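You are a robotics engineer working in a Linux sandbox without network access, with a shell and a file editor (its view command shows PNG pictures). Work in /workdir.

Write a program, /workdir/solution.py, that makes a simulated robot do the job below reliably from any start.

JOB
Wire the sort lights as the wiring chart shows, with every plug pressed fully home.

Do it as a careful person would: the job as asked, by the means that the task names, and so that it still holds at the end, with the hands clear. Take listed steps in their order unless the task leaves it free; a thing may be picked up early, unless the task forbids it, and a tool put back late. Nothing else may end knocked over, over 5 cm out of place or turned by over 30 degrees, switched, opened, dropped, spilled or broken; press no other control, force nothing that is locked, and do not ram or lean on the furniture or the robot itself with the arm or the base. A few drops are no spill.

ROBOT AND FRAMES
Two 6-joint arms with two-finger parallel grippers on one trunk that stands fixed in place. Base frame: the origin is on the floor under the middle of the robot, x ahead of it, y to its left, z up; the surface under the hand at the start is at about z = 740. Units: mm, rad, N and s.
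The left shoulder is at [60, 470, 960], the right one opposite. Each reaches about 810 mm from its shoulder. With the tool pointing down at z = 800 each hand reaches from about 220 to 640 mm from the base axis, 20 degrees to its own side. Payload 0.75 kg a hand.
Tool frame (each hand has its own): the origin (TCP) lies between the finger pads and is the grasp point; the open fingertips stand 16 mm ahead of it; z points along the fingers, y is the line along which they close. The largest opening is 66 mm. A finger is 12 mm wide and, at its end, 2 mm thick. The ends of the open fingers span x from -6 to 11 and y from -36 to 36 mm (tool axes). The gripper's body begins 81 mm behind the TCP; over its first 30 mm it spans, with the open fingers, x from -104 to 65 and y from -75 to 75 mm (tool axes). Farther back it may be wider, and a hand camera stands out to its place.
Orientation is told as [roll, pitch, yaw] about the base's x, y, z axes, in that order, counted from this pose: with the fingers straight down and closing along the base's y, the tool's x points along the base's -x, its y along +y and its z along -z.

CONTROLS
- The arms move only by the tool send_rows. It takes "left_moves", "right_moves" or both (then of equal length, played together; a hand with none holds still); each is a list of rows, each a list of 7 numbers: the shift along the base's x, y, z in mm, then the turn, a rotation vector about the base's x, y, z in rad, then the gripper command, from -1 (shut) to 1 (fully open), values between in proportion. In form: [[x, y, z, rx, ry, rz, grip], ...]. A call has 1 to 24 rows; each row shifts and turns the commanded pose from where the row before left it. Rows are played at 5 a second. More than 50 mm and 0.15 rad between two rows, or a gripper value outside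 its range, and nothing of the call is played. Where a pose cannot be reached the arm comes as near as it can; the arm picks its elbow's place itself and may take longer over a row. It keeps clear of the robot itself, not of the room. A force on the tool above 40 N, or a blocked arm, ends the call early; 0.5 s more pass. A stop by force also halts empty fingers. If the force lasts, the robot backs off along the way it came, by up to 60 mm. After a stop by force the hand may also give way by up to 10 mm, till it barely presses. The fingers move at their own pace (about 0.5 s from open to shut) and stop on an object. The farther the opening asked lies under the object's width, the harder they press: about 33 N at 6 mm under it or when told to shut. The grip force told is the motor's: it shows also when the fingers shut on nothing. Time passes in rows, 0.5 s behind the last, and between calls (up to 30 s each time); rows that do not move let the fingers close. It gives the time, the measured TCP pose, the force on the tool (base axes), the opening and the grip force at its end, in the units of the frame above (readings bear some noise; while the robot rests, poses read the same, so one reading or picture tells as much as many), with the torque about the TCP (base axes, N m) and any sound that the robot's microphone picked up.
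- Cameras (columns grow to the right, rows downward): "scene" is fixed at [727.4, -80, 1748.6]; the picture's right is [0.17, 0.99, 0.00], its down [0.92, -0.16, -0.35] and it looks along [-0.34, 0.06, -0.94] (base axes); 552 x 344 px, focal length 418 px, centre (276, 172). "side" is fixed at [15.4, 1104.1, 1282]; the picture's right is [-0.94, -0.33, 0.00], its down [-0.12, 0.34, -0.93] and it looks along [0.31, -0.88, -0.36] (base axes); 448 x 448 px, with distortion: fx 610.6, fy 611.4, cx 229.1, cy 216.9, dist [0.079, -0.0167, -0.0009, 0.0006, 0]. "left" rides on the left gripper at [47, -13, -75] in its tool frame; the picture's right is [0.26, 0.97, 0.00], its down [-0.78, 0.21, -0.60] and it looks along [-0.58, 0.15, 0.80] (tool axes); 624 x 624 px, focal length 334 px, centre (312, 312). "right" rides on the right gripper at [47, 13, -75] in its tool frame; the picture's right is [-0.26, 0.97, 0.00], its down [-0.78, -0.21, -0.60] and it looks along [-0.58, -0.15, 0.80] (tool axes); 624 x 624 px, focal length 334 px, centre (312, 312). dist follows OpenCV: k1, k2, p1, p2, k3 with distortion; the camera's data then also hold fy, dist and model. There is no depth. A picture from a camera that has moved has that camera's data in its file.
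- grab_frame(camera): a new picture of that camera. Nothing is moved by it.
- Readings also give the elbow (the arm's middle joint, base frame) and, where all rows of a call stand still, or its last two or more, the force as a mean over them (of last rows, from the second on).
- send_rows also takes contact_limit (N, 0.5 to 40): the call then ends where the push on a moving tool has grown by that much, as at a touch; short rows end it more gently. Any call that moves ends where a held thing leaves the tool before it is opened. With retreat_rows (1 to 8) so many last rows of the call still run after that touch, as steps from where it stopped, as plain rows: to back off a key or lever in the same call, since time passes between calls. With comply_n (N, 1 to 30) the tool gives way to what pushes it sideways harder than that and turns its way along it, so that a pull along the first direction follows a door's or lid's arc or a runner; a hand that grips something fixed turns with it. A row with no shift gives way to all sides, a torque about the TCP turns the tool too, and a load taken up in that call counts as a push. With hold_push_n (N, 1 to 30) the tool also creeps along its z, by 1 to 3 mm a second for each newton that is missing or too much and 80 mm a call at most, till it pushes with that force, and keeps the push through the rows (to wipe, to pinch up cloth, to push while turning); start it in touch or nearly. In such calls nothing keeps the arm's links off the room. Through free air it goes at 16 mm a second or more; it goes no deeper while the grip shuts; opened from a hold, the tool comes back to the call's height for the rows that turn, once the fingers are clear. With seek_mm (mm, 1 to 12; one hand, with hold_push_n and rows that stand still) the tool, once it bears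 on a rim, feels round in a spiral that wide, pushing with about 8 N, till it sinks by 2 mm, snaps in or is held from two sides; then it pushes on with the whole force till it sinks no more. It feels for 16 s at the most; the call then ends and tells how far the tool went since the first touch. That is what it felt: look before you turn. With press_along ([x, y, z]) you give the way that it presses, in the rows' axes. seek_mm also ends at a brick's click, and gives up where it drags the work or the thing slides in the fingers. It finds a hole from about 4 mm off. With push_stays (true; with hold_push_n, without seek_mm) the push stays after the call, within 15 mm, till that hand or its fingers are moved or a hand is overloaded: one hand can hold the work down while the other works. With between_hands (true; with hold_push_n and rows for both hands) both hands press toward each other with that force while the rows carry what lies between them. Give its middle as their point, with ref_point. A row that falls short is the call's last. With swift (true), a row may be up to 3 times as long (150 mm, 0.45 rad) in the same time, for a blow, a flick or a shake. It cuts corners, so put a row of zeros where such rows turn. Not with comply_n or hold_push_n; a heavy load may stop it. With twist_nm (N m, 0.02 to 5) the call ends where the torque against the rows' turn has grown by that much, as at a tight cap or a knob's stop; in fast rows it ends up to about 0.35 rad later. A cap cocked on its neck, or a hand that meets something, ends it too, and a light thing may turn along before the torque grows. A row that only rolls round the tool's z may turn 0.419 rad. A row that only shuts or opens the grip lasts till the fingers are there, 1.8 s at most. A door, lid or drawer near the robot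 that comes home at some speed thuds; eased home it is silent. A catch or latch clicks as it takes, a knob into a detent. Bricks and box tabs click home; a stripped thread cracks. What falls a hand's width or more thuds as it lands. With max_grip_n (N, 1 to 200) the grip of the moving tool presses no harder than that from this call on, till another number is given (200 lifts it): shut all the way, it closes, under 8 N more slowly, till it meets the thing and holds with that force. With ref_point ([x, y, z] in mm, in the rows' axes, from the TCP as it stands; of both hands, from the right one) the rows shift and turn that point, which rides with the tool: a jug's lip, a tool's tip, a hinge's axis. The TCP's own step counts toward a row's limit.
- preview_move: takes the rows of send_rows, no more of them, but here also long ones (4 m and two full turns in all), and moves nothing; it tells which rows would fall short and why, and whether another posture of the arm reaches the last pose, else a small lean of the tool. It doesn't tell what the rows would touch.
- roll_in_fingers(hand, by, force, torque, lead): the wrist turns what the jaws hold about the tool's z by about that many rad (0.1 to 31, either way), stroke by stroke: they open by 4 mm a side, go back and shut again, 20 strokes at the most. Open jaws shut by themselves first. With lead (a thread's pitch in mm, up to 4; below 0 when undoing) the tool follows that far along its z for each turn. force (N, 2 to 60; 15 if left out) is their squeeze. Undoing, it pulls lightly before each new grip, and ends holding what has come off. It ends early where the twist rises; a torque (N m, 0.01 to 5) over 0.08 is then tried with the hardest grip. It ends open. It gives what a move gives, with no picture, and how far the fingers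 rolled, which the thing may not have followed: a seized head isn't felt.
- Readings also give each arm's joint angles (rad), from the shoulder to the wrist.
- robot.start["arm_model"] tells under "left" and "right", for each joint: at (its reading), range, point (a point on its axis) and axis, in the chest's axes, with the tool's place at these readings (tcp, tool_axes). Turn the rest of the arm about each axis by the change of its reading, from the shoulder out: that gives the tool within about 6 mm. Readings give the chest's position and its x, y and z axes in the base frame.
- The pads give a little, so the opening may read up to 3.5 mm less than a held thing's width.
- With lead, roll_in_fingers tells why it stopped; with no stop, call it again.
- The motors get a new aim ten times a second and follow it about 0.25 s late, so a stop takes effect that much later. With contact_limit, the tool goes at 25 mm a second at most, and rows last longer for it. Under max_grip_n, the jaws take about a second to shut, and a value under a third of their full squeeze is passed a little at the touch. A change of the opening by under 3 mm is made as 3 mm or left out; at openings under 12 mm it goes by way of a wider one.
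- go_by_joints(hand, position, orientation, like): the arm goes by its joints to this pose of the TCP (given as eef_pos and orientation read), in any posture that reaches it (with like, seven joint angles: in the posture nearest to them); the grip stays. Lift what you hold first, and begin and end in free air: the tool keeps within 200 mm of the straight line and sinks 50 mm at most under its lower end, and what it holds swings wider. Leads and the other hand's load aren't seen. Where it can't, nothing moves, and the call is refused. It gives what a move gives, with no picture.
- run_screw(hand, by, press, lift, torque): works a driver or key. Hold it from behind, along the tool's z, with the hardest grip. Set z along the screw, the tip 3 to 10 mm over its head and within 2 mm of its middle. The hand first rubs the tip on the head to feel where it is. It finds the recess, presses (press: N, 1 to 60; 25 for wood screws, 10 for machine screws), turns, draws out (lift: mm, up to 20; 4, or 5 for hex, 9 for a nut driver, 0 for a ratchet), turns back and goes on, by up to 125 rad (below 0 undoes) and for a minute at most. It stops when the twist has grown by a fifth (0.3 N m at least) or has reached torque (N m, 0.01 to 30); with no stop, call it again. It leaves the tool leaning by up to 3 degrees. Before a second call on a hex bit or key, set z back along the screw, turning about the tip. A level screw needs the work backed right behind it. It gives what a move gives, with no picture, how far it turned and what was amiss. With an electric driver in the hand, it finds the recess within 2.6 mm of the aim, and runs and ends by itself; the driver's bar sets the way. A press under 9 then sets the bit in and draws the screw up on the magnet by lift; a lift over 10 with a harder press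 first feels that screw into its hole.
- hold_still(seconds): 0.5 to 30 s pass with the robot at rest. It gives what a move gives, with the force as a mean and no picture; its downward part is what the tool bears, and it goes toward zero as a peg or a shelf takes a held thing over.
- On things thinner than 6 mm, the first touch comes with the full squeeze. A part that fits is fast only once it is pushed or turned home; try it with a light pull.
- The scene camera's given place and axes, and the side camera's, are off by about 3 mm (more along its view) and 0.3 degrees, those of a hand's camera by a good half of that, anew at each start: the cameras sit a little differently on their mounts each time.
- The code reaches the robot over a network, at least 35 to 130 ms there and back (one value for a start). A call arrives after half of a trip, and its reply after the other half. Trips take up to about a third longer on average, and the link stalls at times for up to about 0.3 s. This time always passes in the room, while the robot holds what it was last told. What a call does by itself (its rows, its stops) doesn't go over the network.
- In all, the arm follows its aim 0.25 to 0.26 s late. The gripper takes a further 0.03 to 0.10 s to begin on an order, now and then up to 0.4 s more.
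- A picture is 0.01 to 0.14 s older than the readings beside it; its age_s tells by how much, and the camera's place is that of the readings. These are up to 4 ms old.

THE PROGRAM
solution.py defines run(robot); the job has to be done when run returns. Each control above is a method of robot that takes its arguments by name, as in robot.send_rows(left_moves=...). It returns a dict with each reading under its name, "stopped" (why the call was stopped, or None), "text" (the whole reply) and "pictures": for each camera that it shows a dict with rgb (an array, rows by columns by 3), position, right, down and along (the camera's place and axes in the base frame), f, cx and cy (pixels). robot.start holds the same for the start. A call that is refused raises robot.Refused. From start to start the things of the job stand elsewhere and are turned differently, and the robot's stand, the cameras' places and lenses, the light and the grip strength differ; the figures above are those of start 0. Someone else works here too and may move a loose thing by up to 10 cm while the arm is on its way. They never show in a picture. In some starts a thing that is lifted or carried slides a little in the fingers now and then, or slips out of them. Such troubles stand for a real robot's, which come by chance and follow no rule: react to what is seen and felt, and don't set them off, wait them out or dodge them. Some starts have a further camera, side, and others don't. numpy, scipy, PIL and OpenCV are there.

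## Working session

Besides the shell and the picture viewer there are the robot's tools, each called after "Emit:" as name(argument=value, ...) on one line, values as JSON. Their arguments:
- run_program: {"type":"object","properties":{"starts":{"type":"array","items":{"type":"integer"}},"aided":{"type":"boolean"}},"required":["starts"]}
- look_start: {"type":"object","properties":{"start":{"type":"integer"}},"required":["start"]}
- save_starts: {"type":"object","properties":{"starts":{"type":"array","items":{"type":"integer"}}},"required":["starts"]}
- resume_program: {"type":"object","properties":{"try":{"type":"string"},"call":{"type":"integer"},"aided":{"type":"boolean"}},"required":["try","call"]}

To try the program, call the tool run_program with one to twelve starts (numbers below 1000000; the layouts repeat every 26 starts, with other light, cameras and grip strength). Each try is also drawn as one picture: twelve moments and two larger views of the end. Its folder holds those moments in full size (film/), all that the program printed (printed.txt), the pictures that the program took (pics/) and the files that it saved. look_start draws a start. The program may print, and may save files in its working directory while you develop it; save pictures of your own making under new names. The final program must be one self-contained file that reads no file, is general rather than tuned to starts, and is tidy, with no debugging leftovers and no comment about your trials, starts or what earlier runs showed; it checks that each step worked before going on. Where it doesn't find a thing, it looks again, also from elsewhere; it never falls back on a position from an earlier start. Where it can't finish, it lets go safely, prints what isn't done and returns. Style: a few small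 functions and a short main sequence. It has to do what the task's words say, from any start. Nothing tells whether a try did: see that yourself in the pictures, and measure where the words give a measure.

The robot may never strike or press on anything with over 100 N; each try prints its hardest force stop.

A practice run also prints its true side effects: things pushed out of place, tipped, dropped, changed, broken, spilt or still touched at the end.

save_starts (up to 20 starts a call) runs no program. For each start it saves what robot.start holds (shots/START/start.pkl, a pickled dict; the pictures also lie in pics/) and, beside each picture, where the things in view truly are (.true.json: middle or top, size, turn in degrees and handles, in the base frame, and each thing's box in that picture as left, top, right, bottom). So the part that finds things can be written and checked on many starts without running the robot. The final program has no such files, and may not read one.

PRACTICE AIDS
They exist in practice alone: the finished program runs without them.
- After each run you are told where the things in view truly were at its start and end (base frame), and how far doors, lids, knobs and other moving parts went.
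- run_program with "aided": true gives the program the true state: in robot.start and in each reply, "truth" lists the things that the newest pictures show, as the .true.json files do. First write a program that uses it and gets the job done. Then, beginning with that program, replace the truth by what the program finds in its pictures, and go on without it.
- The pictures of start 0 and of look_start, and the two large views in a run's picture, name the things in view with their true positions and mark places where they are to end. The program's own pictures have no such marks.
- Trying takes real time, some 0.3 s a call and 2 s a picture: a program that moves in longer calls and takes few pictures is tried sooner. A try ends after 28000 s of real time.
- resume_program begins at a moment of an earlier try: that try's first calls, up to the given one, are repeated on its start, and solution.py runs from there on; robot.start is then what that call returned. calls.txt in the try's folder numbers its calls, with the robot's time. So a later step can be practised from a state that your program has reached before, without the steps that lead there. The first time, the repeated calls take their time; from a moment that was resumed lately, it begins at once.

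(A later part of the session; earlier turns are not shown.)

```bash
cd /workdir; cat dev/w_plug.py dev/w_cell.py
```

```text
from w_eye import *

# ---------------------------------------------------------------------------------------------------------------------
# Seeing the plugs

# Length, width and thickness of each kind of plug's body, and of its metal shell.
BODY = {'link': (28.0, 17.0, 14.0), 'scanner': (30.0, 18.0, 13.0), 'power': (30.0, 13.0, 13.0)}
SHELL = {'link': (13.0, 11.7, 8.0), 'scanner': (9.0, 12.0, 4.5), 'power': (10.0, 5.5, 5.5)}
CORD = ((4, 3.2), (6, 2.9), (11, 2.2), (14, 2.2), (17, 2.2))  # distance behind the body, and radius there


class Plug:
    """The middle of a plug body's front face, and its axes: toward the tip, along its width, along its thickness."""

    def __init__(self, kind, place, axes, score=0.0, view=None):
        self.kind, self.place, self.axes, self.score, self.view = kind, place, axes, score, view

    def at(self, local):
        return self.place + local @ self.axes.T

    def moved(self, change):
        """The plug shifted, and turned about its middle, in its own axes."""
        pivot = -BODY[self.kind][0] / 2 * X
        axes = self.axes @ rot(change[3:6])
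        return Plug(self.kind, self.at(pivot + change[:3]) - axes @ pivot, axes, self.score, self.view)

    def carried(self, p, R):
        return Plug(self.kind, p + R @ self.place, R @ self.axes, self.score)

    def middle(self):
        return self.at(-BODY[self.kind][0] / 2 * X)

    def tip(self):
        return self.at(SHELL[self.kind][0] * X)

    def level_axes(self):
        return rot(np.arctan2(self.axes[1, 0], self.axes[0, 0]) * Z)

    def lowest(self):
        body = self.at((CORNERS - X) * BODY[self.kind] / 2 - 1.5 * CORNERS)
        shell = self.at((CORNERS + X) * SHELL[self.kind] / 2 - CORNERS)
        return min(body[:, 2].min() - 1.5, shell[:, 2].min() - 1)


def same_place(a, b, within):
    return np.linalg.norm((a.middle() - b.middle())[:2]) < within


def apart_from(plugs, others, within=15):
    """Those of these plugs that are at the place of none of the others."""
    return [plug for plug in plugs if not any(same_place(plug, other, within) for other in others)]


def bench_colour(view):
    logs = np.log(view.rgb[view.free > 0] + 6)
    return np.median(logs[(logs[:, 1] - logs[:, 0] > 0.12) & (logs[:, 1] > logs[:, 2] - 0.05)], 0)


def lead_mask(view, kind):
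    """How much each pixel looks like a lead of this kind; colours are taken against the bench's green."""
    if kind in view.masks:
        return view.masks[kind]
    red, green, blue = (np.log(blur(view.rgb, 0.8) + 6) - view.bench).transpose(2, 0, 1)
    warm, cold = red - green - 0.23, blue - green - 0.12
    orange = ramp(-cold / np.maximum(warm, 0.05), 0.35, 0.65)
    if kind == 'link':
        mask = ramp(warm, 0.08, 0.32) * orange
    elif kind == 'power':
        mask = ramp(warm, 0.2, 0.55) * (1 - orange)
    else:
        grey = ramp(warm + 0.6 * cold, -0.2, -0.08) * ramp(warm, 0.25, 0.1) * ramp(cold, 0.32, 0.18)
        mask = grey * ramp(green, 0.05, -0.2)
    return view.masks.setdefault(kind, (mask * view.free).astype(np.float32))


def trace_cord(view, plug):
    """Pixels along the cord that leaves a plug, as far as it can be followed; it goes straight on at crossings."""
    mask, length = blur(lead_mask(view, plug.kind), 1.0), BODY[plug.kind][0]
    back, at = view.project(plug.at(np.outer([-length + 2, -length - 3], X)))
    step, heading, path = np.linalg.norm(at - back), np.arctan2(*(at - back)[::-1]), [at]
    turns = np.linspace(-0.7, 0.7, 21)
    for _ in range(70):
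        ways = step * np.c_[np.cos(heading + turns), np.sin(heading + turns)]
        support = sample(mask, path[-1] + ways[:, None] * np.arange(0.5, 2.6, 0.5)[:, None]).mean(1)
        best = np.argmax(support - 0.4 * turns ** 2)
        if support[best] < 0.2:
            break
        heading += turns[best]
        path.append(path[-1] + ways[best])


def cord_behind(view, plug):
    """The plug, turned end for end if a cord leaves only what was taken for its front."""
    turned = plug.moved(np.r_[0 * X, np.pi * Z])
    return turned if len(trace_cord(view, plug)) < 5 and len(trace_cord(view, turned)) > 11 else plug


def plug_pattern(kind, angle, pitch):
    """A filter for a body of the lead's colour with a cord behind it, and nothing such beside or before it."""
    length, width, thickness = BODY[kind]
    a, b = np.meshgrid(*[np.arange(-22, 23) * pitch] * 2, indexing='ij')
    along, aside = a * np.cos(angle) + b * np.sin(angle), np.abs(b * np.cos(angle) - a * np.sin(angle))
    parts = ((1.0, (np.abs(along) < length / 2 - 1) & (aside < (width + thickness) / 4 - 1.5)),
             (-0.7, (np.abs(along) < length / 2) & (aside > width / 2 + 3) & (aside < width / 2 + 9)),
             (-0.35, (along > length / 2 + 3) & (along < length / 2 + 13) & (aside < 4)),
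             (-0.35, (along < -length / 2 - 4) & (along > -length / 2 - 12) & (aside > 6) & (aside < 11)),
             (0.35, (along < -length / 2 - 2) & (along > -length / 2 - 18) & (aside < 2.5)))
    return sum(weight * part / part.sum() for weight, part in parts).astype(np.float32)


def spot_plugs(view, kind, xs, ys):
    """The plugs of one kind that lie about level on this part of the bench."""
    z, length, angles = BENCH + 9, BODY[kind][0], np.radians(np.arange(0, 360, 10))
    mask, valid = view.from_above(lead_mask(view, kind) ** 2, xs, ys, z)
    scores = np.array([cv2.filter2D(mask, -1, plug_pattern(kind, angle, xs[1] - xs[0])) for angle in angles])
    best, found = scores.max(0) * cv2.erode(valid.astype(np.uint8), np.ones((19, 19))), []
    while best.max() > 0.92 and len(found) < 12:
        i, j = np.unravel_index(best.argmax(), best.shape)
        axes = rot(angles[scores[:, i, j].argmax()] * Z)
        place = np.array([xs[i], ys[j], z]) + axes[:, 0] * length / 2
        found.append(cord_behind(view, Plug(kind, place, axes, float(best[i, j]), view)))
        for x, y, _ in found[-1].at(np.outer([-10, -length, -length - 12], X)):
            best[np.hypot(*np.meshgrid(xs - x, ys - y, indexing='ij')) < 13] = 0
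    return found


def box_outline(view, plug, corners, radius):
    """Points (in the plug's axes), picture normals and radii on the outline of a rounded box; and its hull."""
    pixels = view.project(plug.at(corners))
    hull = cv2.convexHull(pixels.astype(np.float32), returnPoints=False).ravel()
    found = []
    for i, j in zip(hull, np.roll(hull, 1)):
        along = pixels[j] - pixels[i]
        if np.linalg.norm(along) > 5:
            normal = unit(along[::-1] * [-1, 1])
            normal *= np.sign(normal @ (pixels[i] - pixels.mean(0)))
            shares = np.linspace(0.06, 0.94, int(np.clip(np.linalg.norm(along) / 4, 3, 14)))
            found += [(corners[i] + t * (corners[j] - corners[i]), normal, radius) for t in shares]
    return found, pixels[hull].astype(np.float32)


def outline(view, plug):
    """Outline points, normals and radii of body, cord and shell, and which of them belong to the shell."""
    def unhidden(parts):
        margin = 1.6 * view.f / np.linalg.norm(plug.place - view.place) + 2
        return [part for part in parts
                if cv2.pointPolygonTest(hull, view.project(plug.at(part[0])).tolist(), True) < -margin]

    body, shell = np.array(BODY[plug.kind]), np.array(SHELL[plug.kind])
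    found, hull = box_outline(view, plug, (CORNERS - X) * body / 2 - 1.6 * CORNERS, 1.6)
    ends = view.project(plug.at(np.array([0 * X, -body[0] * X])))
    normal = unit((ends[1] - ends[0])[::-1] * [-1, 1] + 1e-6)
    found += unhidden((-(body[0] + back) * X, k * normal, radius) for back, radius in CORD for k in (1, -1))
    if plug.kind == 'power':
        metal = [(ahead * X, k * normal, shell[1] / 2) for ahead in np.linspace(2, 8, 5) for k in (1, -1)]
    else:
        metal = box_outline(view, plug, (CORNERS + X) * (shell - 1.5 * X) / 2 - 0.2 * CORNERS, 0.2)[0]
        metal = [part for part in metal if abs(part[1] @ normal) > 0.7]
    points, normals, radii = map(np.array, zip(*found, *unhidden(metal)))
    return points, normals, radii, np.arange(len(points)) >= len(found)


class Silhouette:
    """A plug's outline in one view, and the edges that the picture has near it."""

    def __init__(self, view, plug):
        self.view, self.scale = view, view.f / np.linalg.norm(plug.place - view.place)
        self.mask, self.colour = -blur(lead_mask(view, plug.kind), 0.7), blur(np.sqrt(view.rgb), 0.7)

    def pixels(self, plug, sway):
        points = plug.at(self.points)
        radii = self.radii * self.view.f / np.linalg.norm(points - self.view.place, axis=1)
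        return self.view.project(points) + self.normals * radii[:, None] + sway

    def search(self, plug, sway, span):
        """Find the edges of the lead's colour within span mm; with no span, any edge that is very near."""
        self.points, self.normals, self.radii, metal = outline(self.view, plug)
        pixels = self.pixels(plug, sway)
        if span:
            shift, strength = find_edges(self.view, self.mask, pixels, self.normals, max(round(span * self.scale), 3))
            self.trust = ramp(strength, 0, 0.15) ** 2 * ~metal
        else:
            shift, strength = find_edges(self.view, self.colour, pixels, self.normals, 2.5, True)
            self.trust = ramp(strength, 0, 0.5) ** 2
        self.edges = pixels + shift[:, None] * self.normals
        self.width = np.full(len(shift), max(span * self.scale / 3, 0.6))

    def misfit(self, plug, sway):
        return np.sum((self.pixels(plug, sway) - self.edges) * self.normals, 1)


def fit_plug(views, start, doubts):
    """Fit a plug's outline to its pictures, of which all but the last may sway a little; the last gives the score.

    doubts(plug) tells how far a pose goes against what is known besides, in standard deviations.
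    """
    def misfit(x):
        plug, pairs = start.moved(x), list(zip(shapes, x[6:].reshape(-1, 2)))
        sways = [sway / (shape.scale * (0.01 if shape is shapes[-1] else 1.5)) for shape, sway in pairs]
        return np.concatenate([shape.misfit(plug, sway) for shape, sway in pairs] + [doubts(plug)] + sways)

    shapes, x = [Silhouette(view, start) for view in views], np.zeros(6 + 2 * len(views))
    damping = np.diag(np.r_[[0.01] * 3, [10] * 3, np.zeros(len(x) - 6)])
    for span in (5.0, 4.0, 3.0, 2.0, 1.4, 0.0, 0.0):
        for shape, sway in zip(shapes, x[6:].reshape(-1, 2)):
            shape.search(start.moved(x), sway, span)
        trust, width = np.concatenate([(shape.trust, shape.width) for shape in shapes], 1)
        miss, J = slopes(misfit, x, 1e-3)
        step = np.zeros(len(x))
        for _ in range(4):
            left = (miss + J @ step)[:len(trust)]
            weight = np.r_[trust / (1 + (left / width) ** 2) / (1.5 * width) ** 2, np.ones(len(miss) - len(trust))]
            step = -np.linalg.solve(J.T @ (J * weight[:, None]) + damping, J.T @ (weight * miss))
        x = x + step
    plug, agreement = start.moved(x), np.sqrt(trust) * np.exp(-(left / 0.9) ** 2)
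    plug.score = float(agreement[-len(shapes[-1].trust):].mean() - 0.003 * np.sum(np.square(doubts(plug))))
    plug.view = views[-1]
    return plug


def fit_lying(views, seen):
    """The full pose of a plug that rests on the bench: flat or on its side, level or with its tip down."""
    def doubts(plug):
        return [(plug.lowest() - BENCH) / 2.0, plug.axes[2, 0] / 0.3, plug.axes[2, 1] * plug.axes[2, 2] / 0.2]

    sight, fits = unit(seen.middle() - views[0].place), []
    for roll, pitch in itertools.product((0.0,) if seen.kind == 'power' else (0.0, np.pi / 2), (0.0, 0.35)):
        start = Plug(seen.kind, 0 * X, seen.level_axes() @ rot(pitch * Y) @ rot(roll * X))
        start.place = seen.middle() - start.middle()
        start.place = start.place + sight * (BENCH - start.lowest()) / sight[2]
        fits.append(fit_plug(views, start, doubts))
    LOG('  lying', *[f'{p.score:.2f} {p.middle()[2]:.0f} {describe(p).round()}' for p in fits])  # DEV
    return max(fits, key=lambda plug: plug.score - 0.05 * abs(plug.axes[2, 1]))


def fit_near(view, expected, spread, starts):
    """The pose of a plug that is expected here; spread is in its own axes, starts are changes to try from."""
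    def doubts(plug):
        return np.r_[(plug.middle() - expected.middle()) @ expected.axes, turn_of(expected.axes.T @ plug.axes)] / spread

    return max((fit_plug([view], expected.moved(np.array(start, float)), doubts) for start in starts), key=SCORE)


def describe(plug):  # DEV
    return np.degrees([np.arctan2(plug.axes[1, 0], plug.axes[0, 0]), -np.arcsin(plug.axes[2, 0]), np.arctan2(plug.axes[2, 1], plug.axes[2, 2])])  # DEV
from w_plug import *

# ---------------------------------------------------------------------------------------------------------------------
# Moving and looking about the bench

HAND_SLICES = (  # z, and the x and y of points on the hand, in tool axes
    (-10, (-10, 10), (-22, 22)), (-35, (-16, 16), (-32, 32)), (-60, (-22, 22), (-42, 0, 42)),
    (-81, (-32, 32), (-75, -38, 0, 38, 75)), (-111, (-32, 32), (-75, 0, 75)), (-170, (-40, 40), (-40, 40)),
    (-72, (65,), (-25, 25)), (-100, (65,), (-25, 25)),
    (-81, (-104, -80, -55), (-22, 0, 22)), (-120, (-104, -70), (-22, 22)))
HAND_POINTS = np.array([(x, y, z) for z, xs, ys in HAND_SLICES for x in xs for y in ys], float)
FIXTURES = [  # boxes from the controller's middle socket: bench, units, their lamps, chart
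    ((-900, -900, -200), (900, 900, BENCH - TOP)), ((FRONT, -560, -50), (BACK, 266, 0)),
    ((BAND, -560, -50), (BACK, 266, 26)), ((115, -600, -50), (400, 400, 300))]
TRUNK = np.array([(-300, -610, 0), (187, 610, 845)])


def roomy(q):
    """Whether a posture leaves every joint some way to go."""
    return q[1] < 1.13 and 0.6 < q[2] < 2.85 and max(abs(q[3]), abs(q[5])) < 2.9


def strain(q):
    """How poor a posture is: nearly stretched, nearly folded, or with the wrist nearly straight or wound up."""
    stretched, wound = max(ramp(q[1], 1.0, 1.13), ramp(q[2], 0.9, 0.6)), ramp(max(abs(q[3]), abs(q[5])), 2.3, 2.9)
    return 3 * stretched + 3 * ramp(q[2], 2.55, 2.85) + 3 * ramp(abs(q[4]), 0.45, 0.15) + 2 * wound


def detour(arm, a, b):
    """The cost of going between two postures, with the turning that the tool does beyond need."""
    def angle(A, B):
        return np.arccos(np.clip((np.sum(A * B) - 1) / 2, -1, 1))

    turns = [arm.forward(a + t * (b - a))[1] for t in (0, 0.25, 0.5, 0.75, 1)]
    return 0.2 * np.abs(b - a)[3:].sum() + 1.5 * (sum(map(angle, turns, turns[1:])) - angle(turns[0], turns[-1]))


def route(arm, poses, start=None):
    """Cost and postures of the cheapest way through a list of poses, each with its choices of (place, axes, cost)."""
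    def onward(way, q, cost):
        total, path = way
        return total + cost + (detour(arm, path[-1], q) if path else 0), path + [q]

    ways = [(0.0, [] if start is None else [start])]
    for choices in poses:
        options = [(q, cost + 0.5 * strain(q)) for p, R, cost in choices for q in arm.postures(p, R) if roomy(q)]
        ways = [min((onward(way, *option) for way in ways), key=COST) for option in options]
        if not ways:
            return np.inf, []
    return min(ways, key=COST)


def patch(middle, deep, wide):
    """A grid of points round a place."""
    shares = np.linspace(-1, 1, 7)
    return np.array([middle + a * deep * X + b * wide * Y for a in shares for b in shares])


class Cell:
    """The two arms, and what is known of the bench."""

    def __init__(self, robot):
        self.robot = robot
        self.arms = [Arm(robot, 'left'), Arm(robot, 'right')]
        self.survey = Survey(*locate_row(robot.start['pictures']))
        self.busy = list(self.arms)  # the arms that are not parked
        self.seated, self.home = [], set()  # the sockets that hold a plug, and those in which it is home
        self.loose, self.untouched = [], []  # the plugs on the bench, and those of leads that are not in work
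        self.expected = None  # where the loose plug of the lead in work should lie
        self.tried, self.turnovers = [], 0  # the grasps so far, and how often a plug was tipped over
        self.eyes = {arm.side: View(robot.start['pictures'][arm.side], arm.side) for arm in self.arms}  # in tool axes
        for arm in self.arms:
            (p, R), eye = arm.pose(), self.eyes[arm.side]
            eye.place, eye.axes, eye.bench = (eye.place - p) @ R, R.T @ eye.axes, bench_colour(eye)

    def socket(self, name):
        return self.survey.point(SOCKETS[name] * Y)

    def bench(self, before, y):
        """The place on the bench that lies so far before the line of sockets."""
        return np.array([self.survey.state[0] - before, y, BENCH])

    def lying(self, kind, before, y, heading):
        """A plug that would lie flat at such a place, with its tip this way (degrees)."""
        return Plug(kind, self.bench(before, y) + 7 * Z, rot(np.radians(heading) * Z))

    def before_row(self, ys):
        """Those of these places across the bench that lie before the row, and not beyond its ends."""
        return [y for y in ys if -545 < y - self.survey.state[1] < 215]

    def picture(self, arm):
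        """A new view from this hand; it also refines what is known of the arms' errors."""
        view = View(self.robot.grab_frame(camera=arm.side)['pictures'][arm.side], arm.side, arm.opening)
        view.bench, view.change = self.eyes[arm.side].bench, self.survey.update(view, arm.sign, arm.q, self.seated)
        for each in self.arms:
            each.offsets, each.shift = np.split(self.survey.errors(each.sign)[:9], [6])
        return view

    def clearance(self, p, R, arches=False):
        """How far the hand, its fingertips aside, stays from fixtures, trunk and seated plugs, or their cords too."""
        reach = np.array([45, 20, 130]) if arches else np.array([7, 9, 45])
        plugs = [(SOCKETS[name] * Y - reach, SOCKETS[name] * Y + reach) for name in self.seated]
        low, high = np.transpose([*FIXTURES, TRUNK - self.survey.state[:3], *plugs], (1, 0, 2))
        points = (p + HAND_POINTS @ R.T - self.survey.state[:3])[:, None]
        outside = np.maximum(low - points, points - high)
        return (np.linalg.norm(np.maximum(outside, 0), axis=2) + np.minimum(outside.max(2), 0)).min()

    def way(self, arm, q, margin, hump=0, arches=False):
        """A path to a posture, with as small a hump as keeps the hand clear."""
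        def room(path):
            return min(self.clearance(*arm.forward(each)[:2], arches) for each in path)

        margin = min(margin, room([arm.q, q]) - 3)
        paths = [arm.swing(arm.q, q, hump + more) for more in (0, 40, 90, 160)]
        return next((path for path in paths if room(path) > margin), max(paths, key=room))

    def move(self, arm, q):
        """Bring an empty hand to a posture: straight by the joints where that is clear."""
        room = [self.clearance(*arm.forward(arm.q + t * (q - arm.q))[:2], True) for t in np.linspace(0, 1, 16)]
        if min(room) < min(30, room[0] - 3, room[-1] - 3) or not arm.jump(q):
            arm.travel(self.way(arm, q, 30, arches=True))

    def park(self, arm):
        place = np.array([360.0, -440.0 * arm.sign, 1010.0])
        options = [q for roll in (0, 180) for q in arm.postures(place, tool_axes(25 * arm.sign, 10, roll))]
        self.move(arm, min(options, key=lambda q: np.abs(q - arm.q).sum()))
        self.busy = [each for each in self.busy if each is not arm]

    def go(self, arm, q):
        """Bring an empty hand to a posture, once the other arm is out of the way."""
        for other in [each for each in self.busy if each is not arm]:
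            self.park(other)
        self.busy = [arm]
        self.move(arm, q)

    def viewpoints(self, arm, points, distance, wish):
        """Cost, arm and posture of the ways in which the hand's camera can see these points."""
        mount, eye = self.eyes[arm.side], copy.copy(self.eyes[arm.side])
        for yaw, tilt, roll, low in itertools.product(range(-90, 91, 30), (-15, 5, 25, 45), (0, 180), (-0.12, -0.3)):
            R = tool_axes(yaw, tilt, roll)
            sight = R @ unit(np.array([low, -0.06 * arm.sign, 1]))
            eye.place, eye.axes = points.mean(0) - distance * sight, R @ mount.axes
            p = eye.place - R @ mount.place
            postures = [q for q in arm.postures(p, R) if roomy(q)]
            if postures and self.clearance(p, R) > 25:
                cost = 14 * (1 - eye.shows(points).mean()) + 4 * np.linalg.norm(sight - unit(wish))
                cost += 5 * ramp(self.clearance(p, R, True), 40, 0) + 1.5 * (arm not in self.busy)
                yield from ((cost + 0.7 * strain(q) + np.abs(q - arm.q).sum() / 4, arm, q) for q in postures)

    def look(self, points, distance, wish, arms):
        """A picture of these points, taken about along the wished direction with the fingers open."""
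        options = [option for arm in arms for option in self.viewpoints(arm, points, distance, wish)]
        if not options:
            raise Trouble('there is no place to look from')
        _, arm, q = min(options, key=COST)
        self.go(arm, q)
        if arm.opening < 60:
            arm.set_opening(66)
        return self.picture(arm)

    def look_for_plugs(self, points, distance, wish=-Z, arms=None):
        """The loose plugs on a patch of the bench; they replace what was remembered there."""
        def in_sight(plug):
            return view.shows(plug.middle() + CORNERS * [14, 14, 0]).all() and abs(plug.middle()[1] - ys.mean()) < 220

        view, row = self.look(points, distance, wish, arms or self.arms), self.survey.state[0]
        xs, ys = np.arange(row - 330, row - 10, 1.5), points[:, 1].mean() + np.arange(-240, 240, 1.5)
        found = [plug for kind in BODY for plug in spot_plugs(view, kind, xs, ys)
                 if in_sight(plug) and 35 < row - plug.middle()[0] < 300]
        self.loose = apart_from([old for old in self.loose if not in_sight(old)], found) + found
        KEEP('look', view, plugs=found)  # DEV
        LOG('look', points.mean(0), view.shows(points).mean(), *[(p.kind[0], *p.middle()[:2].round().astype(int).tolist(), round(describe(p)[0]), round(p.score, 2)) for p in found])  # DEV
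        return found

    def calibrate(self):
        """Let each hand see the row from postures that differ much, which brings out the errors of its joints."""
        def cost(option):
            return option[0] - 2.5 * min((np.linalg.norm(option[2] - old) for old in used), default=0)

        for arm in self.arms:
            y = np.clip(-270 * arm.sign, self.socket('D IN')[1], self.socket('SCANNER DATA')[1])
            points, wish, used = patch(self.bench(-10, y) + (TOP - BENCH) * Z, 40, 100), 0.5 * X - Z, []
            options = [option for distance in (190, 260) for option in self.viewpoints(arm, points, distance, wish)]
            for _ in range(4):
                used.append(min(options, key=cost)[2])
                self.go(arm, used[-1])
                self.picture(arm)

    def sweep(self):
        """Look over the whole bench before the row."""
        for y in np.linspace(220, -460, 5) + self.survey.state[1]:
            self.look_for_plugs(patch(self.bench(135, y), 85, 115), 310, arms=[self.arms[int(y < 0)]])
```

```bash
cd /workdir; cat dev/w_eye.py; cat dev/devlog.py; cat dev/k.py; cat dev/build.py; cat dev/ed.py; cat dev/s.sh
```

```text
from w_arm import *

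# ---------------------------------------------------------------------------------------------------------------------
# Seeing the row of units; its measures are counted from the controller's middle socket

BENCH, TOP = 740.0, 782.0  # heights of the bench and of the units' tops
FRONT, BAND, BACK = -30.1, 33.8, 78.0  # x of the units' front edge, and of the coloured band behind the sockets
SLATE = (50, 62, 80)
UNITS = [  # y, width, colour of the band
    (229.9, 69.8, SLATE), (139.4, 80.2, SLATE), (0.0, 157.0, SLATE), (-142.8, 87.5, (170, 40, 40)),
    (-240.8, 87.5, (35, 65, 160)), (-338.9, 87.5, (190, 160, 20)), (-436.9, 87.5, (25, 100, 50)), (-525.8, 65.5, SLATE)]
SOCKETS = {  # y
    'POWER DC': 229.9, 'SCANNER DATA': 139.4, 'CONTROLLER DC': 50.6, 'CONTROLLER DATA': 0.0, 'CONTROLLER OUT': -50.6,
    'A IN': -120.8, 'A OUT': -164.8, 'B IN': -218.8, 'B OUT': -262.8, 'C IN': -316.9, 'C OUT': -360.9,
    'D IN': -414.9, 'D OUT': -458.9, 'BUZZER IN': -525.8}

# The outlines of the fingers in the left hand's picture, at openings of 66 and 16 mm.
FINGERS_WIDE = np.array([[(0, 199), (209, 195), (211, 232), (-22, 624), (-22, 624)],
                         [(624, 340), (415, 254), (403, 285), (462, 624), (624, 624)]])
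FINGERS_NARROW = np.array([[(0, 226), (296, 217), (294, 252), (172, 624), (0, 624)],
                           [(624, 344), (346, 234), (333, 268), (358, 624), (624, 624)]])


class View:
    """A picture, the pose of its camera, and the pixels that the fingers leave free."""

    def __init__(self, picture, side=None, opening=66.0):
        self.rgb, self.f = picture['rgb'].astype(np.float32), picture['f']
        self.centre = np.array([picture['cx'], picture['cy']]) - 0.5
        self.place = np.array(picture['position'], float)
        self.axes = Rotation.from_matrix(np.c_[picture['right'], picture['down'], picture['along']]).as_matrix()
        free = np.ones(self.rgb.shape[:2], np.uint8)
        if side:
            for finger in FINGERS_NARROW + (FINGERS_WIDE - FINGERS_NARROW) * (opening - 16) / 50:
                cv2.fillPoly(free, [finger.astype(np.int32)], 0)
        self.free = free[:, ::-1].copy() if side == 'right' else free
        self.masks, self.bench, self.change = {}, None, None

    def project(self, points, change=None):
        place, axes = (self.place, self.axes) if change is None else self.moved(change)
        local = (points - place) @ axes
        return self.centre + self.f * local[..., :2] / np.maximum(local[..., 2:], 1.0)

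    def moved(self, change):
        return self.place + change[:3], rot(change[3:]) @ self.axes

    def shows(self, points):
        """Which of these points are in plain sight, from not too far aside."""
        sights = points - self.place
        steep = -sights[..., 2] > np.hypot(sights[..., 0], sights[..., 1])
        return steep & (sample(self.free, self.project(points)) > 0)

    def on_plane(self, pixels, z):
        rays = np.c_[(pixels - self.centre) / self.f, np.ones(len(pixels))] @ self.axes.T
        return self.place + rays * (z - self.place[2]) / np.minimum(rays[:, 2:], -0.01)

    def from_above(self, image, xs, ys, z):
        """The image laid on a level plane (rows along x, columns along y), and where it is valid."""
        plane = np.stack([*np.meshgrid(xs, ys, indexing='ij'), np.full((len(xs), len(ys)), z)], -1)
        grid = self.project(plane).astype(np.float32)
        return cv2.remap(image, grid, None, cv2.INTER_LINEAR), cv2.remap(self.free, grid, None, cv2.INTER_NEAREST) > 0


def sample(image, pixels):
    return map_coordinates(image, [pixels[..., 1], pixels[..., 0]], order=1, cval=0.0)


def blur(image, sigma):
    return cv2.GaussianBlur(image, (0, 0), sigma)


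def segment(a, b, normal, count):
    share = (np.arange(count)[:, None] + 0.5) / count
    return a * (1 - share) + b * share, np.tile(normal, (count, 1))


def rectangle(middle, deep, wide, count):
    sides = [segment(middle + k * a * u / 2 - (b / 2 - 1) * v, middle + k * a * u / 2 + (b / 2 - 1) * v, k * u, count)
             for k in (1, -1) for a, u, b, v in ((deep, X, wide, Y), (wide, Y, deep, X))]
    return [np.vstack(part) for part in zip(*sides)]


def socket_outline(name):
    if name.endswith('DC'):
        angle = np.arange(12) * np.pi / 6
        normals = np.c_[np.cos(angle), np.sin(angle), 0 * angle]
        return 3.3 * normals + SOCKETS[name] * Y, normals
    return rectangle(SOCKETS[name] * Y, 5.8 if name.endswith('DATA') else 9.2, 13.2, 4)


def row_edges():
    """Points on the edges of sockets, display and units, and their normals, which point from dark to light."""
    parts = [socket_outline(name) for name in SOCKETS]
    points, normals = rectangle(58.2 * X, 25.1, 80.7, 6)
    parts.append((points, -normals))
    for y, width, _ in UNITS:
        right, left = (y - width / 2 + 4) * Y, (y + width / 2 - 4) * Y
        parts.append(segment(BAND * X + right, BAND * X + left, -X, 14))
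        parts.append(segment(FRONT * X + right, FRONT * X + left, X, 4))
        for k in (1, -1):
            side = (y + k * width / 2) * Y
            parts.append(segment((FRONT + 4) * X + side, (BAND - 3) * X + side, -k * Y, 4))
    return [np.vstack(part) for part in zip(*parts)]


def features(rgb):
    """Local contrast and two colour differences, none of which depends much on the light."""
    logs = np.log(rgb + 12)
    red, green, blue = logs.transpose(2, 0, 1)
    layers = np.dstack([logs.min(2), red - green, (red + green) / 2 - blue]).astype(np.float32)
    return np.clip(layers - blur(layers, 8), -0.5, 0.5)


def match_row(view, xs, ys):
    """How well the row of units fits with the middle of its controller at each of these places (2 mm apart)."""
    pattern = np.full((70, 440, 3), (70, 100, 85), np.float32)
    front, band, back = (round((x + 44) / 2) for x in (FRONT, BAND, BACK))
    for y, width, colour in UNITS:
        columns = slice(round((y - width / 2 + 590) / 2), round((y + width / 2 + 590) / 2))
        pattern[front:band, columns], pattern[band:back, columns] = (160, 165, 175), colour
    for y in SOCKETS.values():
        cv2.circle(pattern, (round((y + 590) / 2), 22), 2, (20, 20, 20), -1)
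    xs, ys = np.arange(xs[0] - 44, xs[-1] + 95, 2), np.arange(ys[0] - 590, ys[-1] + 289, 2)
    seen, valid = view.from_above(view.rgb, xs, ys, TOP)
    seen = features(np.where(valid[..., None], seen, seen[valid].mean(0) if valid.any() else 0)) * valid[..., None]
    return cv2.matchTemplate(seen, features(pattern), cv2.TM_CCORR)


def locate_row(pictures):
    """The middle of the controller, from the fixed camera and, less sharply, from the hands' cameras."""
    xs, ys, score = np.arange(420, 660, 2), np.arange(-100, 500, 2), 0
    for name, side, doubt in (('scene', None, 3), ('left', 'left', 9), ('right', 'right', 9)):
        match = match_row(View(pictures[name], side), xs, ys)
        score = score + blur(cv2.dilate(match, np.ones((doubt, doubt))), doubt / 2)
    i, j = np.unravel_index(score.argmax(), score.shape)
    return xs[i], ys[j]


def find_edges(view, image, pixels, normals, span, either_way=False):
    """Where the image rises most steeply along each normal within span pixels, and how steeply."""
    steps = np.arange(-span, span + 0.1, 0.5)
    track = pixels[:, None] + steps[:, None] * normals[:, None]
    values = np.stack([sample(layer, track) for layer in np.atleast_3d(image).transpose(2, 0, 1)], -1)
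    slope = values[:, 2:] - values[:, :-2]
    slope = np.linalg.norm(slope, axis=2) if either_way else slope[..., 0]
    best = np.clip(np.argmax(slope * np.exp(-0.7 * (steps[1:-1] / span) ** 2), 1), 1, slope.shape[1] - 2)
    a, b, c = (slope[np.arange(len(best)), best + k] for k in (-1, 0, 1))
    shift = steps[best + 1] + 0.5 * np.clip(0.5 * (a - c) / np.minimum(a - 2 * b + c, -1e-6), -1, 1)
    return shift, np.where(sample(view.free, track).min(1) > 0, b, 0.0)


def image_normals(view, points, normals, change):
    """Level edges in the picture: their pixels and normals."""
    pixels = view.project(points, change)
    along = view.project(points + np.cross(Z, normals), change) - pixels
    outward = view.project(points + normals, change) - pixels
    across = along[:, ::-1] * [-1, 1] / (np.linalg.norm(along, axis=1, keepdims=True) + 1e-9)
    return pixels, across * np.sign(np.sum(across * outward, 1, keepdims=True))


def fit_row(view, points, normals, prior, change):
    """Correct the camera's pose till the edges fit; gives how many agree of how many, the change and its spread."""
    grey = blur(np.log(view.rgb.min(2) + 20), 0.8)
    shown = sample(view.free, view.project(points, change)) > 0
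    points, normals, weight = points[shown], normals[shown], np.linalg.inv(prior)
    if len(points) < 30:
        return 0, len(points), change, prior
    for span in (12, 10, 8, 6, 5, 4, 3, 3):
        pixels, across = image_normals(view, points, normals, change)
        shift, strength = find_edges(view, grey, pixels, across, span)
        _, J = slopes(lambda c: np.sum((view.project(points, c) - pixels) * across, 1), change, [0.1] * 3 + [1e-4] * 3)
        step, clear = np.zeros(6), ramp(strength, 0, 0.12) ** 2
        for _ in range(4):
            trust = clear / (1 + ((shift - J @ step) / (span / 5)) ** 2) / (span / 2.5) ** 2
            spread = np.linalg.inv(J.T @ (J * trust[:, None]) + weight)
            step = spread @ (J.T @ (trust * shift) - weight @ change)
        change = change + step
    return int(np.sum((np.abs(shift - J @ step) < 1) & (strength > 0.05))), len(points), change, spread


class Survey:
    """A Kalman filter for the row's place and heading and, for each arm, the errors of joints, shoulder and camera."""
    ARM_SPREAD = np.r_[np.radians([0.8, 0.5, 0.5, 2, 2, 2]), [1.5] * 3, [1.5] * 3, [0.003] * 3]
    PICTURE_SPREAD = np.r_[[0.8] * 3, [0.004] * 3]

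    def __init__(self, x, y):
        self.state = np.r_[x, y, TOP, 0.0, np.zeros(30)]
        self.spread = np.diag(np.r_[8, 8, 0.5, 0.004, self.ARM_SPREAD, self.ARM_SPREAD] ** 2)
        self.edges = row_edges()

    def errors(self, sign, state=None):
        return (self.state if state is None else state)[4:].reshape(2, -1)[int(sign > 0)]

    def camera(self, state, sign, q, place, axes):
        """The true pose of a hand's camera that is read to have this one."""
        errors = self.errors(sign, state)
        (a, A, _), (b, B, _) = forward(sign, q), forward(sign, q + errors[:6])
        return b + errors[6:9] + B @ (A.T @ (place - a) + errors[9:12]), B @ rot(errors[12:]) @ A.T @ axes

    def point(self, offset):
        return self.state[:3] + offset @ rot(self.state[3] * Z).T

    def register(self, view, prior, filled):
        """The change of the view's pose that makes the row fit, and its spread; None if the row is not seen well."""
        points, normals = self.edges
        bare = np.ones(len(points), bool)
        for name in filled:
            bare &= np.linalg.norm(points - SOCKETS[name] * Y, axis=1) > 12
        starts = [np.zeros(6)]
        if np.trace(prior[3:, 3:]) > 0.012 ** 2:
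            near = np.arange(-30, 31, 2)
            match = match_row(view, self.state[0] + near, self.state[1] + near)
            i, j = np.unravel_index(match.argmax(), match.shape)
            starts.append(np.r_[-near[i], -near[j], np.zeros(4)])
        fits = [fit_row(view, self.point(points[bare]), normals[bare], prior, start) for start in starts]
        agree, shown, change, spread = max(fits, key=itemgetter(0))
        LOG('  row', agree, shown, float(change @ np.linalg.solve(prior, change)), change[:3], np.degrees(change[3:]))  # DEV
        if agree < max(25, 0.4 * shown) or change @ np.linalg.solve(prior, change) > 50:
            return None, None
        return change, spread

    def update(self, view, sign, q, filled):
        """Learn from a view and set its pose by the kinematics; gives what change of it the row still asks for."""
        def relative(state):
            place, axes = self.camera(state, *read)
            back = rot((self.state[3] - state[3]) * Z)
            return np.r_[self.state[:3] + back @ (place - state[:3]), turn_of(back @ axes @ view.axes.T)]

        read = sign, q, view.place, view.axes
        view.place, view.axes = self.camera(self.state, *read)
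        _, H = slopes(relative, self.state, 1e-4)
        prior = H @ self.spread @ H.T + np.diag(self.PICTURE_SPREAD ** 2)
        change, spread = self.register(view, prior, filled)
        if change is None:
            return None
        (place, axes), before = view.moved(change), self.state
        gain = self.spread @ H.T @ np.linalg.inv(prior)
        self.state, self.spread = self.state + gain @ change, self.spread - gain @ (prior - spread) @ gain.T
        view.place, view.axes = self.camera(self.state, *read)
        onward = rot((self.state[3] - before[3]) * Z)
        return np.r_[self.state[:3] + onward @ (place - before[:3]) - view.place, turn_of(onward @ axes @ view.axes.T)]

import numpy as np, pickle, copy, os
_f=[None]; _n=[0]
def fmt(a):
    if isinstance(a,np.ndarray): return '['+' '.join(('%.3f' if np.abs(a).max()<.3 else '%.2f' if np.abs(a).max()<5 else '%.1f')%v for v in a.ravel())+']'
    if isinstance(a,(float,np.floating)): return '%.2f'%a
    return str(a)
def LOG(*a):
    if os.environ.get('OFFLINE'):
        if os.environ['OFFLINE']=='v': print(*map(fmt,a))
        return
    if _f[0] is None: _f[0]=open('log.txt','w')
    print(*map(fmt,a),file=_f[0],flush=True)
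def KEEP(tag,view,**kw):
    if os.environ.get('OFFLINE'): return
    import cv2
    _n[0]+=1; os.makedirs('keep',exist_ok=True); d={k:v for k,v in view.__dict__.items() if k not in('rgb','free','masks','log')}
    d['png']=cv2.imencode('.png',view.rgb.astype(np.uint8))[1]; d['freepng']=cv2.imencode('.png',view.free)[1]
    D=lambda u:{a:b for a,b in u.__dict__.items() if a in('kind','place','axes','score','crowding','ground')}
    kw={k:(D(v) if hasattr(v,'kind') else [D(u) for u in v] if isinstance(v,list) else v) for k,v in kw.items()}
    pickle.dump((tag,d,kw),open('keep/%03d_%s.pkl'%(_n[0],tag),'wb')); LOG('KEEP',_n[0],tag)

# ---- checkpoints: CHECK(cell,tag,**locals) ; resume with dev/resume.txt = run folder name
_G={}; _calls=[0]
def _rec(*a):
    with open('record.pkl','ab') as f: _P(f).dump(a)
class Counted:
    def __init__(s,r):
        s.__dict__['r']=r; np.random.seed(1)
        if os.path.exists('/workdir/dev/record'): _rec('start',None,dict(r.start))
    def __getattr__(s,k):
        v=getattr(s.r,k)
        if k in('send_rows','go_by_joints','grab_frame','hold_still','preview_move'):
            def f(**kw):
                _calls[0]+=1
                if not os.path.exists('/workdir/dev/record'): return v(**kw)
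                try: r=v(**kw)
                except s.r.Refused as e: _rec(k,kw,str(e)); raise
                _rec(k,kw,{a:b for a,b in r.items() if a!='pictures' or k=='grab_frame'}); return r
            return f
        return v
def _rebuild(name): c=_G[name]; return c.__new__(c)
def _grasp(t): return _G['Grasp'](*t)
def _unpng(b):
    import cv2; return cv2.imdecode(b,-1)
def _unpngf(b): return _unpng(b).astype(np.float32)
class _P(pickle.Pickler):
    def persistent_id(s,o): return 'robot' if isinstance(o,Counted) else None
    def reducer_override(s,o):
        import cv2
        if type(o).__name__=='Grasp' and not isinstance(o,type): return _grasp,(tuple(o),)
        if type(o).__name__ in('Cell','Arm','Survey','Plug','View') and not isinstance(o,type):
            d=dict(o.__dict__)
            if 'masks' in d: d['masks']={}
            if 'reply' in d: d['reply']={k:v for k,v in d['reply'].items() if k!='pictures'}
            return _rebuild,(type(o).__name__,),d
        if isinstance(o,np.ndarray) and o.shape[:2]==(624,624): return (_unpngf if o.dtype==np.float32 else _unpng),(cv2.imencode('.png',o.astype(np.uint8))[1],)
        return NotImplemented
def CHECK(cell,tag,**kw):
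    if os.environ.get('OFFLINE'): return
    os.makedirs('check',exist_ok=True)
    _P(open('check/%04d_%s.pkl'%(_calls[0],tag),'wb')).dump((tag,cell,kw)); LOG('CHECK',_calls[0],tag,max(a.reply['time_s'] for a in cell.arms))
def LOADCHECK(path,G,robot=None):
    _G.update(G); u=pickle.Unpickler(open(path,'rb')); u.persistent_load=lambda _:robot
    return u.load()
def RESUME(robot,G):
    import glob
    if robot.start.get('time_s',1)==0: return None
    run,call=open('/workdir/dev/resume.txt').read().split()[:2]
    tag,cell,kw=LOADCHECK(glob.glob(f'/workdir/runs/{run}*/check/{int(call):04d}_*')[-1],G,robot); _calls[0]=int(call); LOG('RESUMED',run,call,tag)
    if os.path.exists('/workdir/dev/after.py'):
        H=dict(G); H.update(kw); H['cell']=cell; exec(open('/workdir/dev/after.py').read(),H)
        if H.get('END'): raise SystemExit
    return cell
import os; os.environ.setdefault('OFFLINE','1')
from w_job import *; import glob,sys,pickle
from plot import sheet
def mk(d): p=Plug(d['kind'],d['place'],d['axes'],d['score']); p.ground=d.get('ground',740.); return p
def ld(f):
    tag,d,kw=pickle.load(open(f,'rb')); v=View.__new__(View); v.__dict__.update(d); v.rgb=cv2.imdecode(d['png'],1).astype(np.float32); v.free=cv2.imdecode(d['freepng'],0); v.masks={}
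    return tag,v,{k:(mk(x) if isinstance(x,dict) else [mk(y) for y in x] if isinstance(x,list) else x) for k,x in kw.items()}
def draw(v,kw,size=450,crop=None,label=''):
    im=(255*(v.rgb[:,:,::-1]/255)**.7).astype(np.uint8); x0,y0,w=crop or (0,0,624); k=size/w
    im=cv2.warpAffine(im,np.array([[k,0,-x0*k],[0,k,-y0*k]]),(size,size),flags=cv2.INTER_CUBIC) if k>1 else cv2.resize(im[y0:y0+w,x0:x0+w],(size,size),interpolation=cv2.INTER_AREA)
    T=lambda u:tuple(int(round(a)) for a in (u-[x0,y0])*k)
    for p in kw.get('plugs',[]):
        a,b=v.project(np.array([p.middle(),p.tip()])); cv2.arrowedLine(im,T(a),T(b),(255,255,0),1,tipLength=.3); cv2.putText(im,'%s%.0f'%(p.kind[0],p.score*100),T(b+[3,12]),0,.45,(0,255,255),1)
    for p in kw.get('plugs',[]):
        for u in trace_cord(v,p): cv2.circle(im,T(u),1,(255,0,0),-1)
    for key,c in (('before',(255,0,255)),('plug',(0,255,0))):
        if key in kw:
            p=kw[key]; P,n,r,m=outline(v,p); P=p.at(P)
            for u in v.project(P)+n*(r*v.f/np.linalg.norm(P-v.place,axis=1))[:,None]: cv2.circle(im,T(u),1,c,-1)
    cv2.putText(im,label,(3,15),0,.5,(0,255,255),1); return im
def files(run,sel):
    fs=sorted(glob.glob(f'/workdir/runs/{run}*/keep/*.pkl')); out=[]
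    for a in sel:
        num=lambda f:int(os.path.basename(f)[:3])
        if a[0].isalpha(): out+=[f for f in fs if a in os.path.basename(f)]
        else: lo,hi=map(int,(a.split('-')*2)[:2]); out+=[f for f in fs if lo<=num(f)<=hi]
    return out
if __name__=='__main__':
    a=sys.argv[1:]; cols,size,crop=4,450,None
    while a[0].startswith('-'):
        k=a.pop(0); v=a.pop(0)
        if k=='-c': cols=int(v)
        if k=='-s': size=int(v)
        if k=='-r': crop=list(map(int,v.split(',')))
    ims=[]
    for f in files(a[0],a[1:]):
        tag,v,kw=ld(f); ims.append(draw(v,kw,size,crop,f.split('/')[-3][:3]+'/'+os.path.basename(f)[:-4]))
    sheet(ims,cols)
import sys,re
dev='final' not in sys.argv
out=[]
for f in ('w_arm','w_eye','w_plug','w_cell','w_job'):
    for l in open(f'/workdir/dev/{f}.py').read().split('\n'):
        if l.startswith('from w_'): continue
        if l.endswith('# DEV') and not dev: continue
        out.append(l)
s='\n'.join(out)
if dev: s=s.replace("    cell = Cell(robot)\n    survey_bench(cell)\n","    robot = Counted(robot)\n    cell = RESUME(robot, globals())\n    if cell is None:\n        cell = Cell(robot)\n        survey_bench(cell)\n")
if dev: s="import sys; sys.path.insert(0,'/workdir/dev')\n"+s
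s=re.sub(r'\n{4,}','\n\n\n',s).rstrip()+'\n'
open('/workdir/solution.py','w').write(s); print(len(s.split('\n')),'lines')
import re
def sub(f,a,b,n=1):
    s=open(f).read(); assert s.count(a)>=1,(f,a); s=s.replace(a,b) if n==0 else s.replace(a,b,n); open(f,'w').write(s)
def func(f,name,new,indent=''):
    s=open(f).read()
    m=re.search(r'^'+indent+r'def '+name+r'\(.*?(?=^'+(indent+r'def |^class |^def ' if indent else r'def |^class |^[A-Z_]+ = ')+r'|\Z)',s,re.S|re.M); assert m,name
    tail=re.search(r'\n*\Z',m.group(0)).group(0)
    open(f,'w').write(s[:m.start()]+new.strip('\n')+tail+s[m.end():])
#!/bin/bash
# summary of a run
for r in /workdir/runs/$1*; do echo "== $r"; grep -a "${2:-PLAN\|SEATED\|TROUBLE\|LAY\|standing}" $r/log.txt | cut -c1-${3:-170}; grep -a -A20 Traceback $r/printed.txt | tail -n 4;  grep -a "Not done\|All leads" $r/printed.txt; done
```

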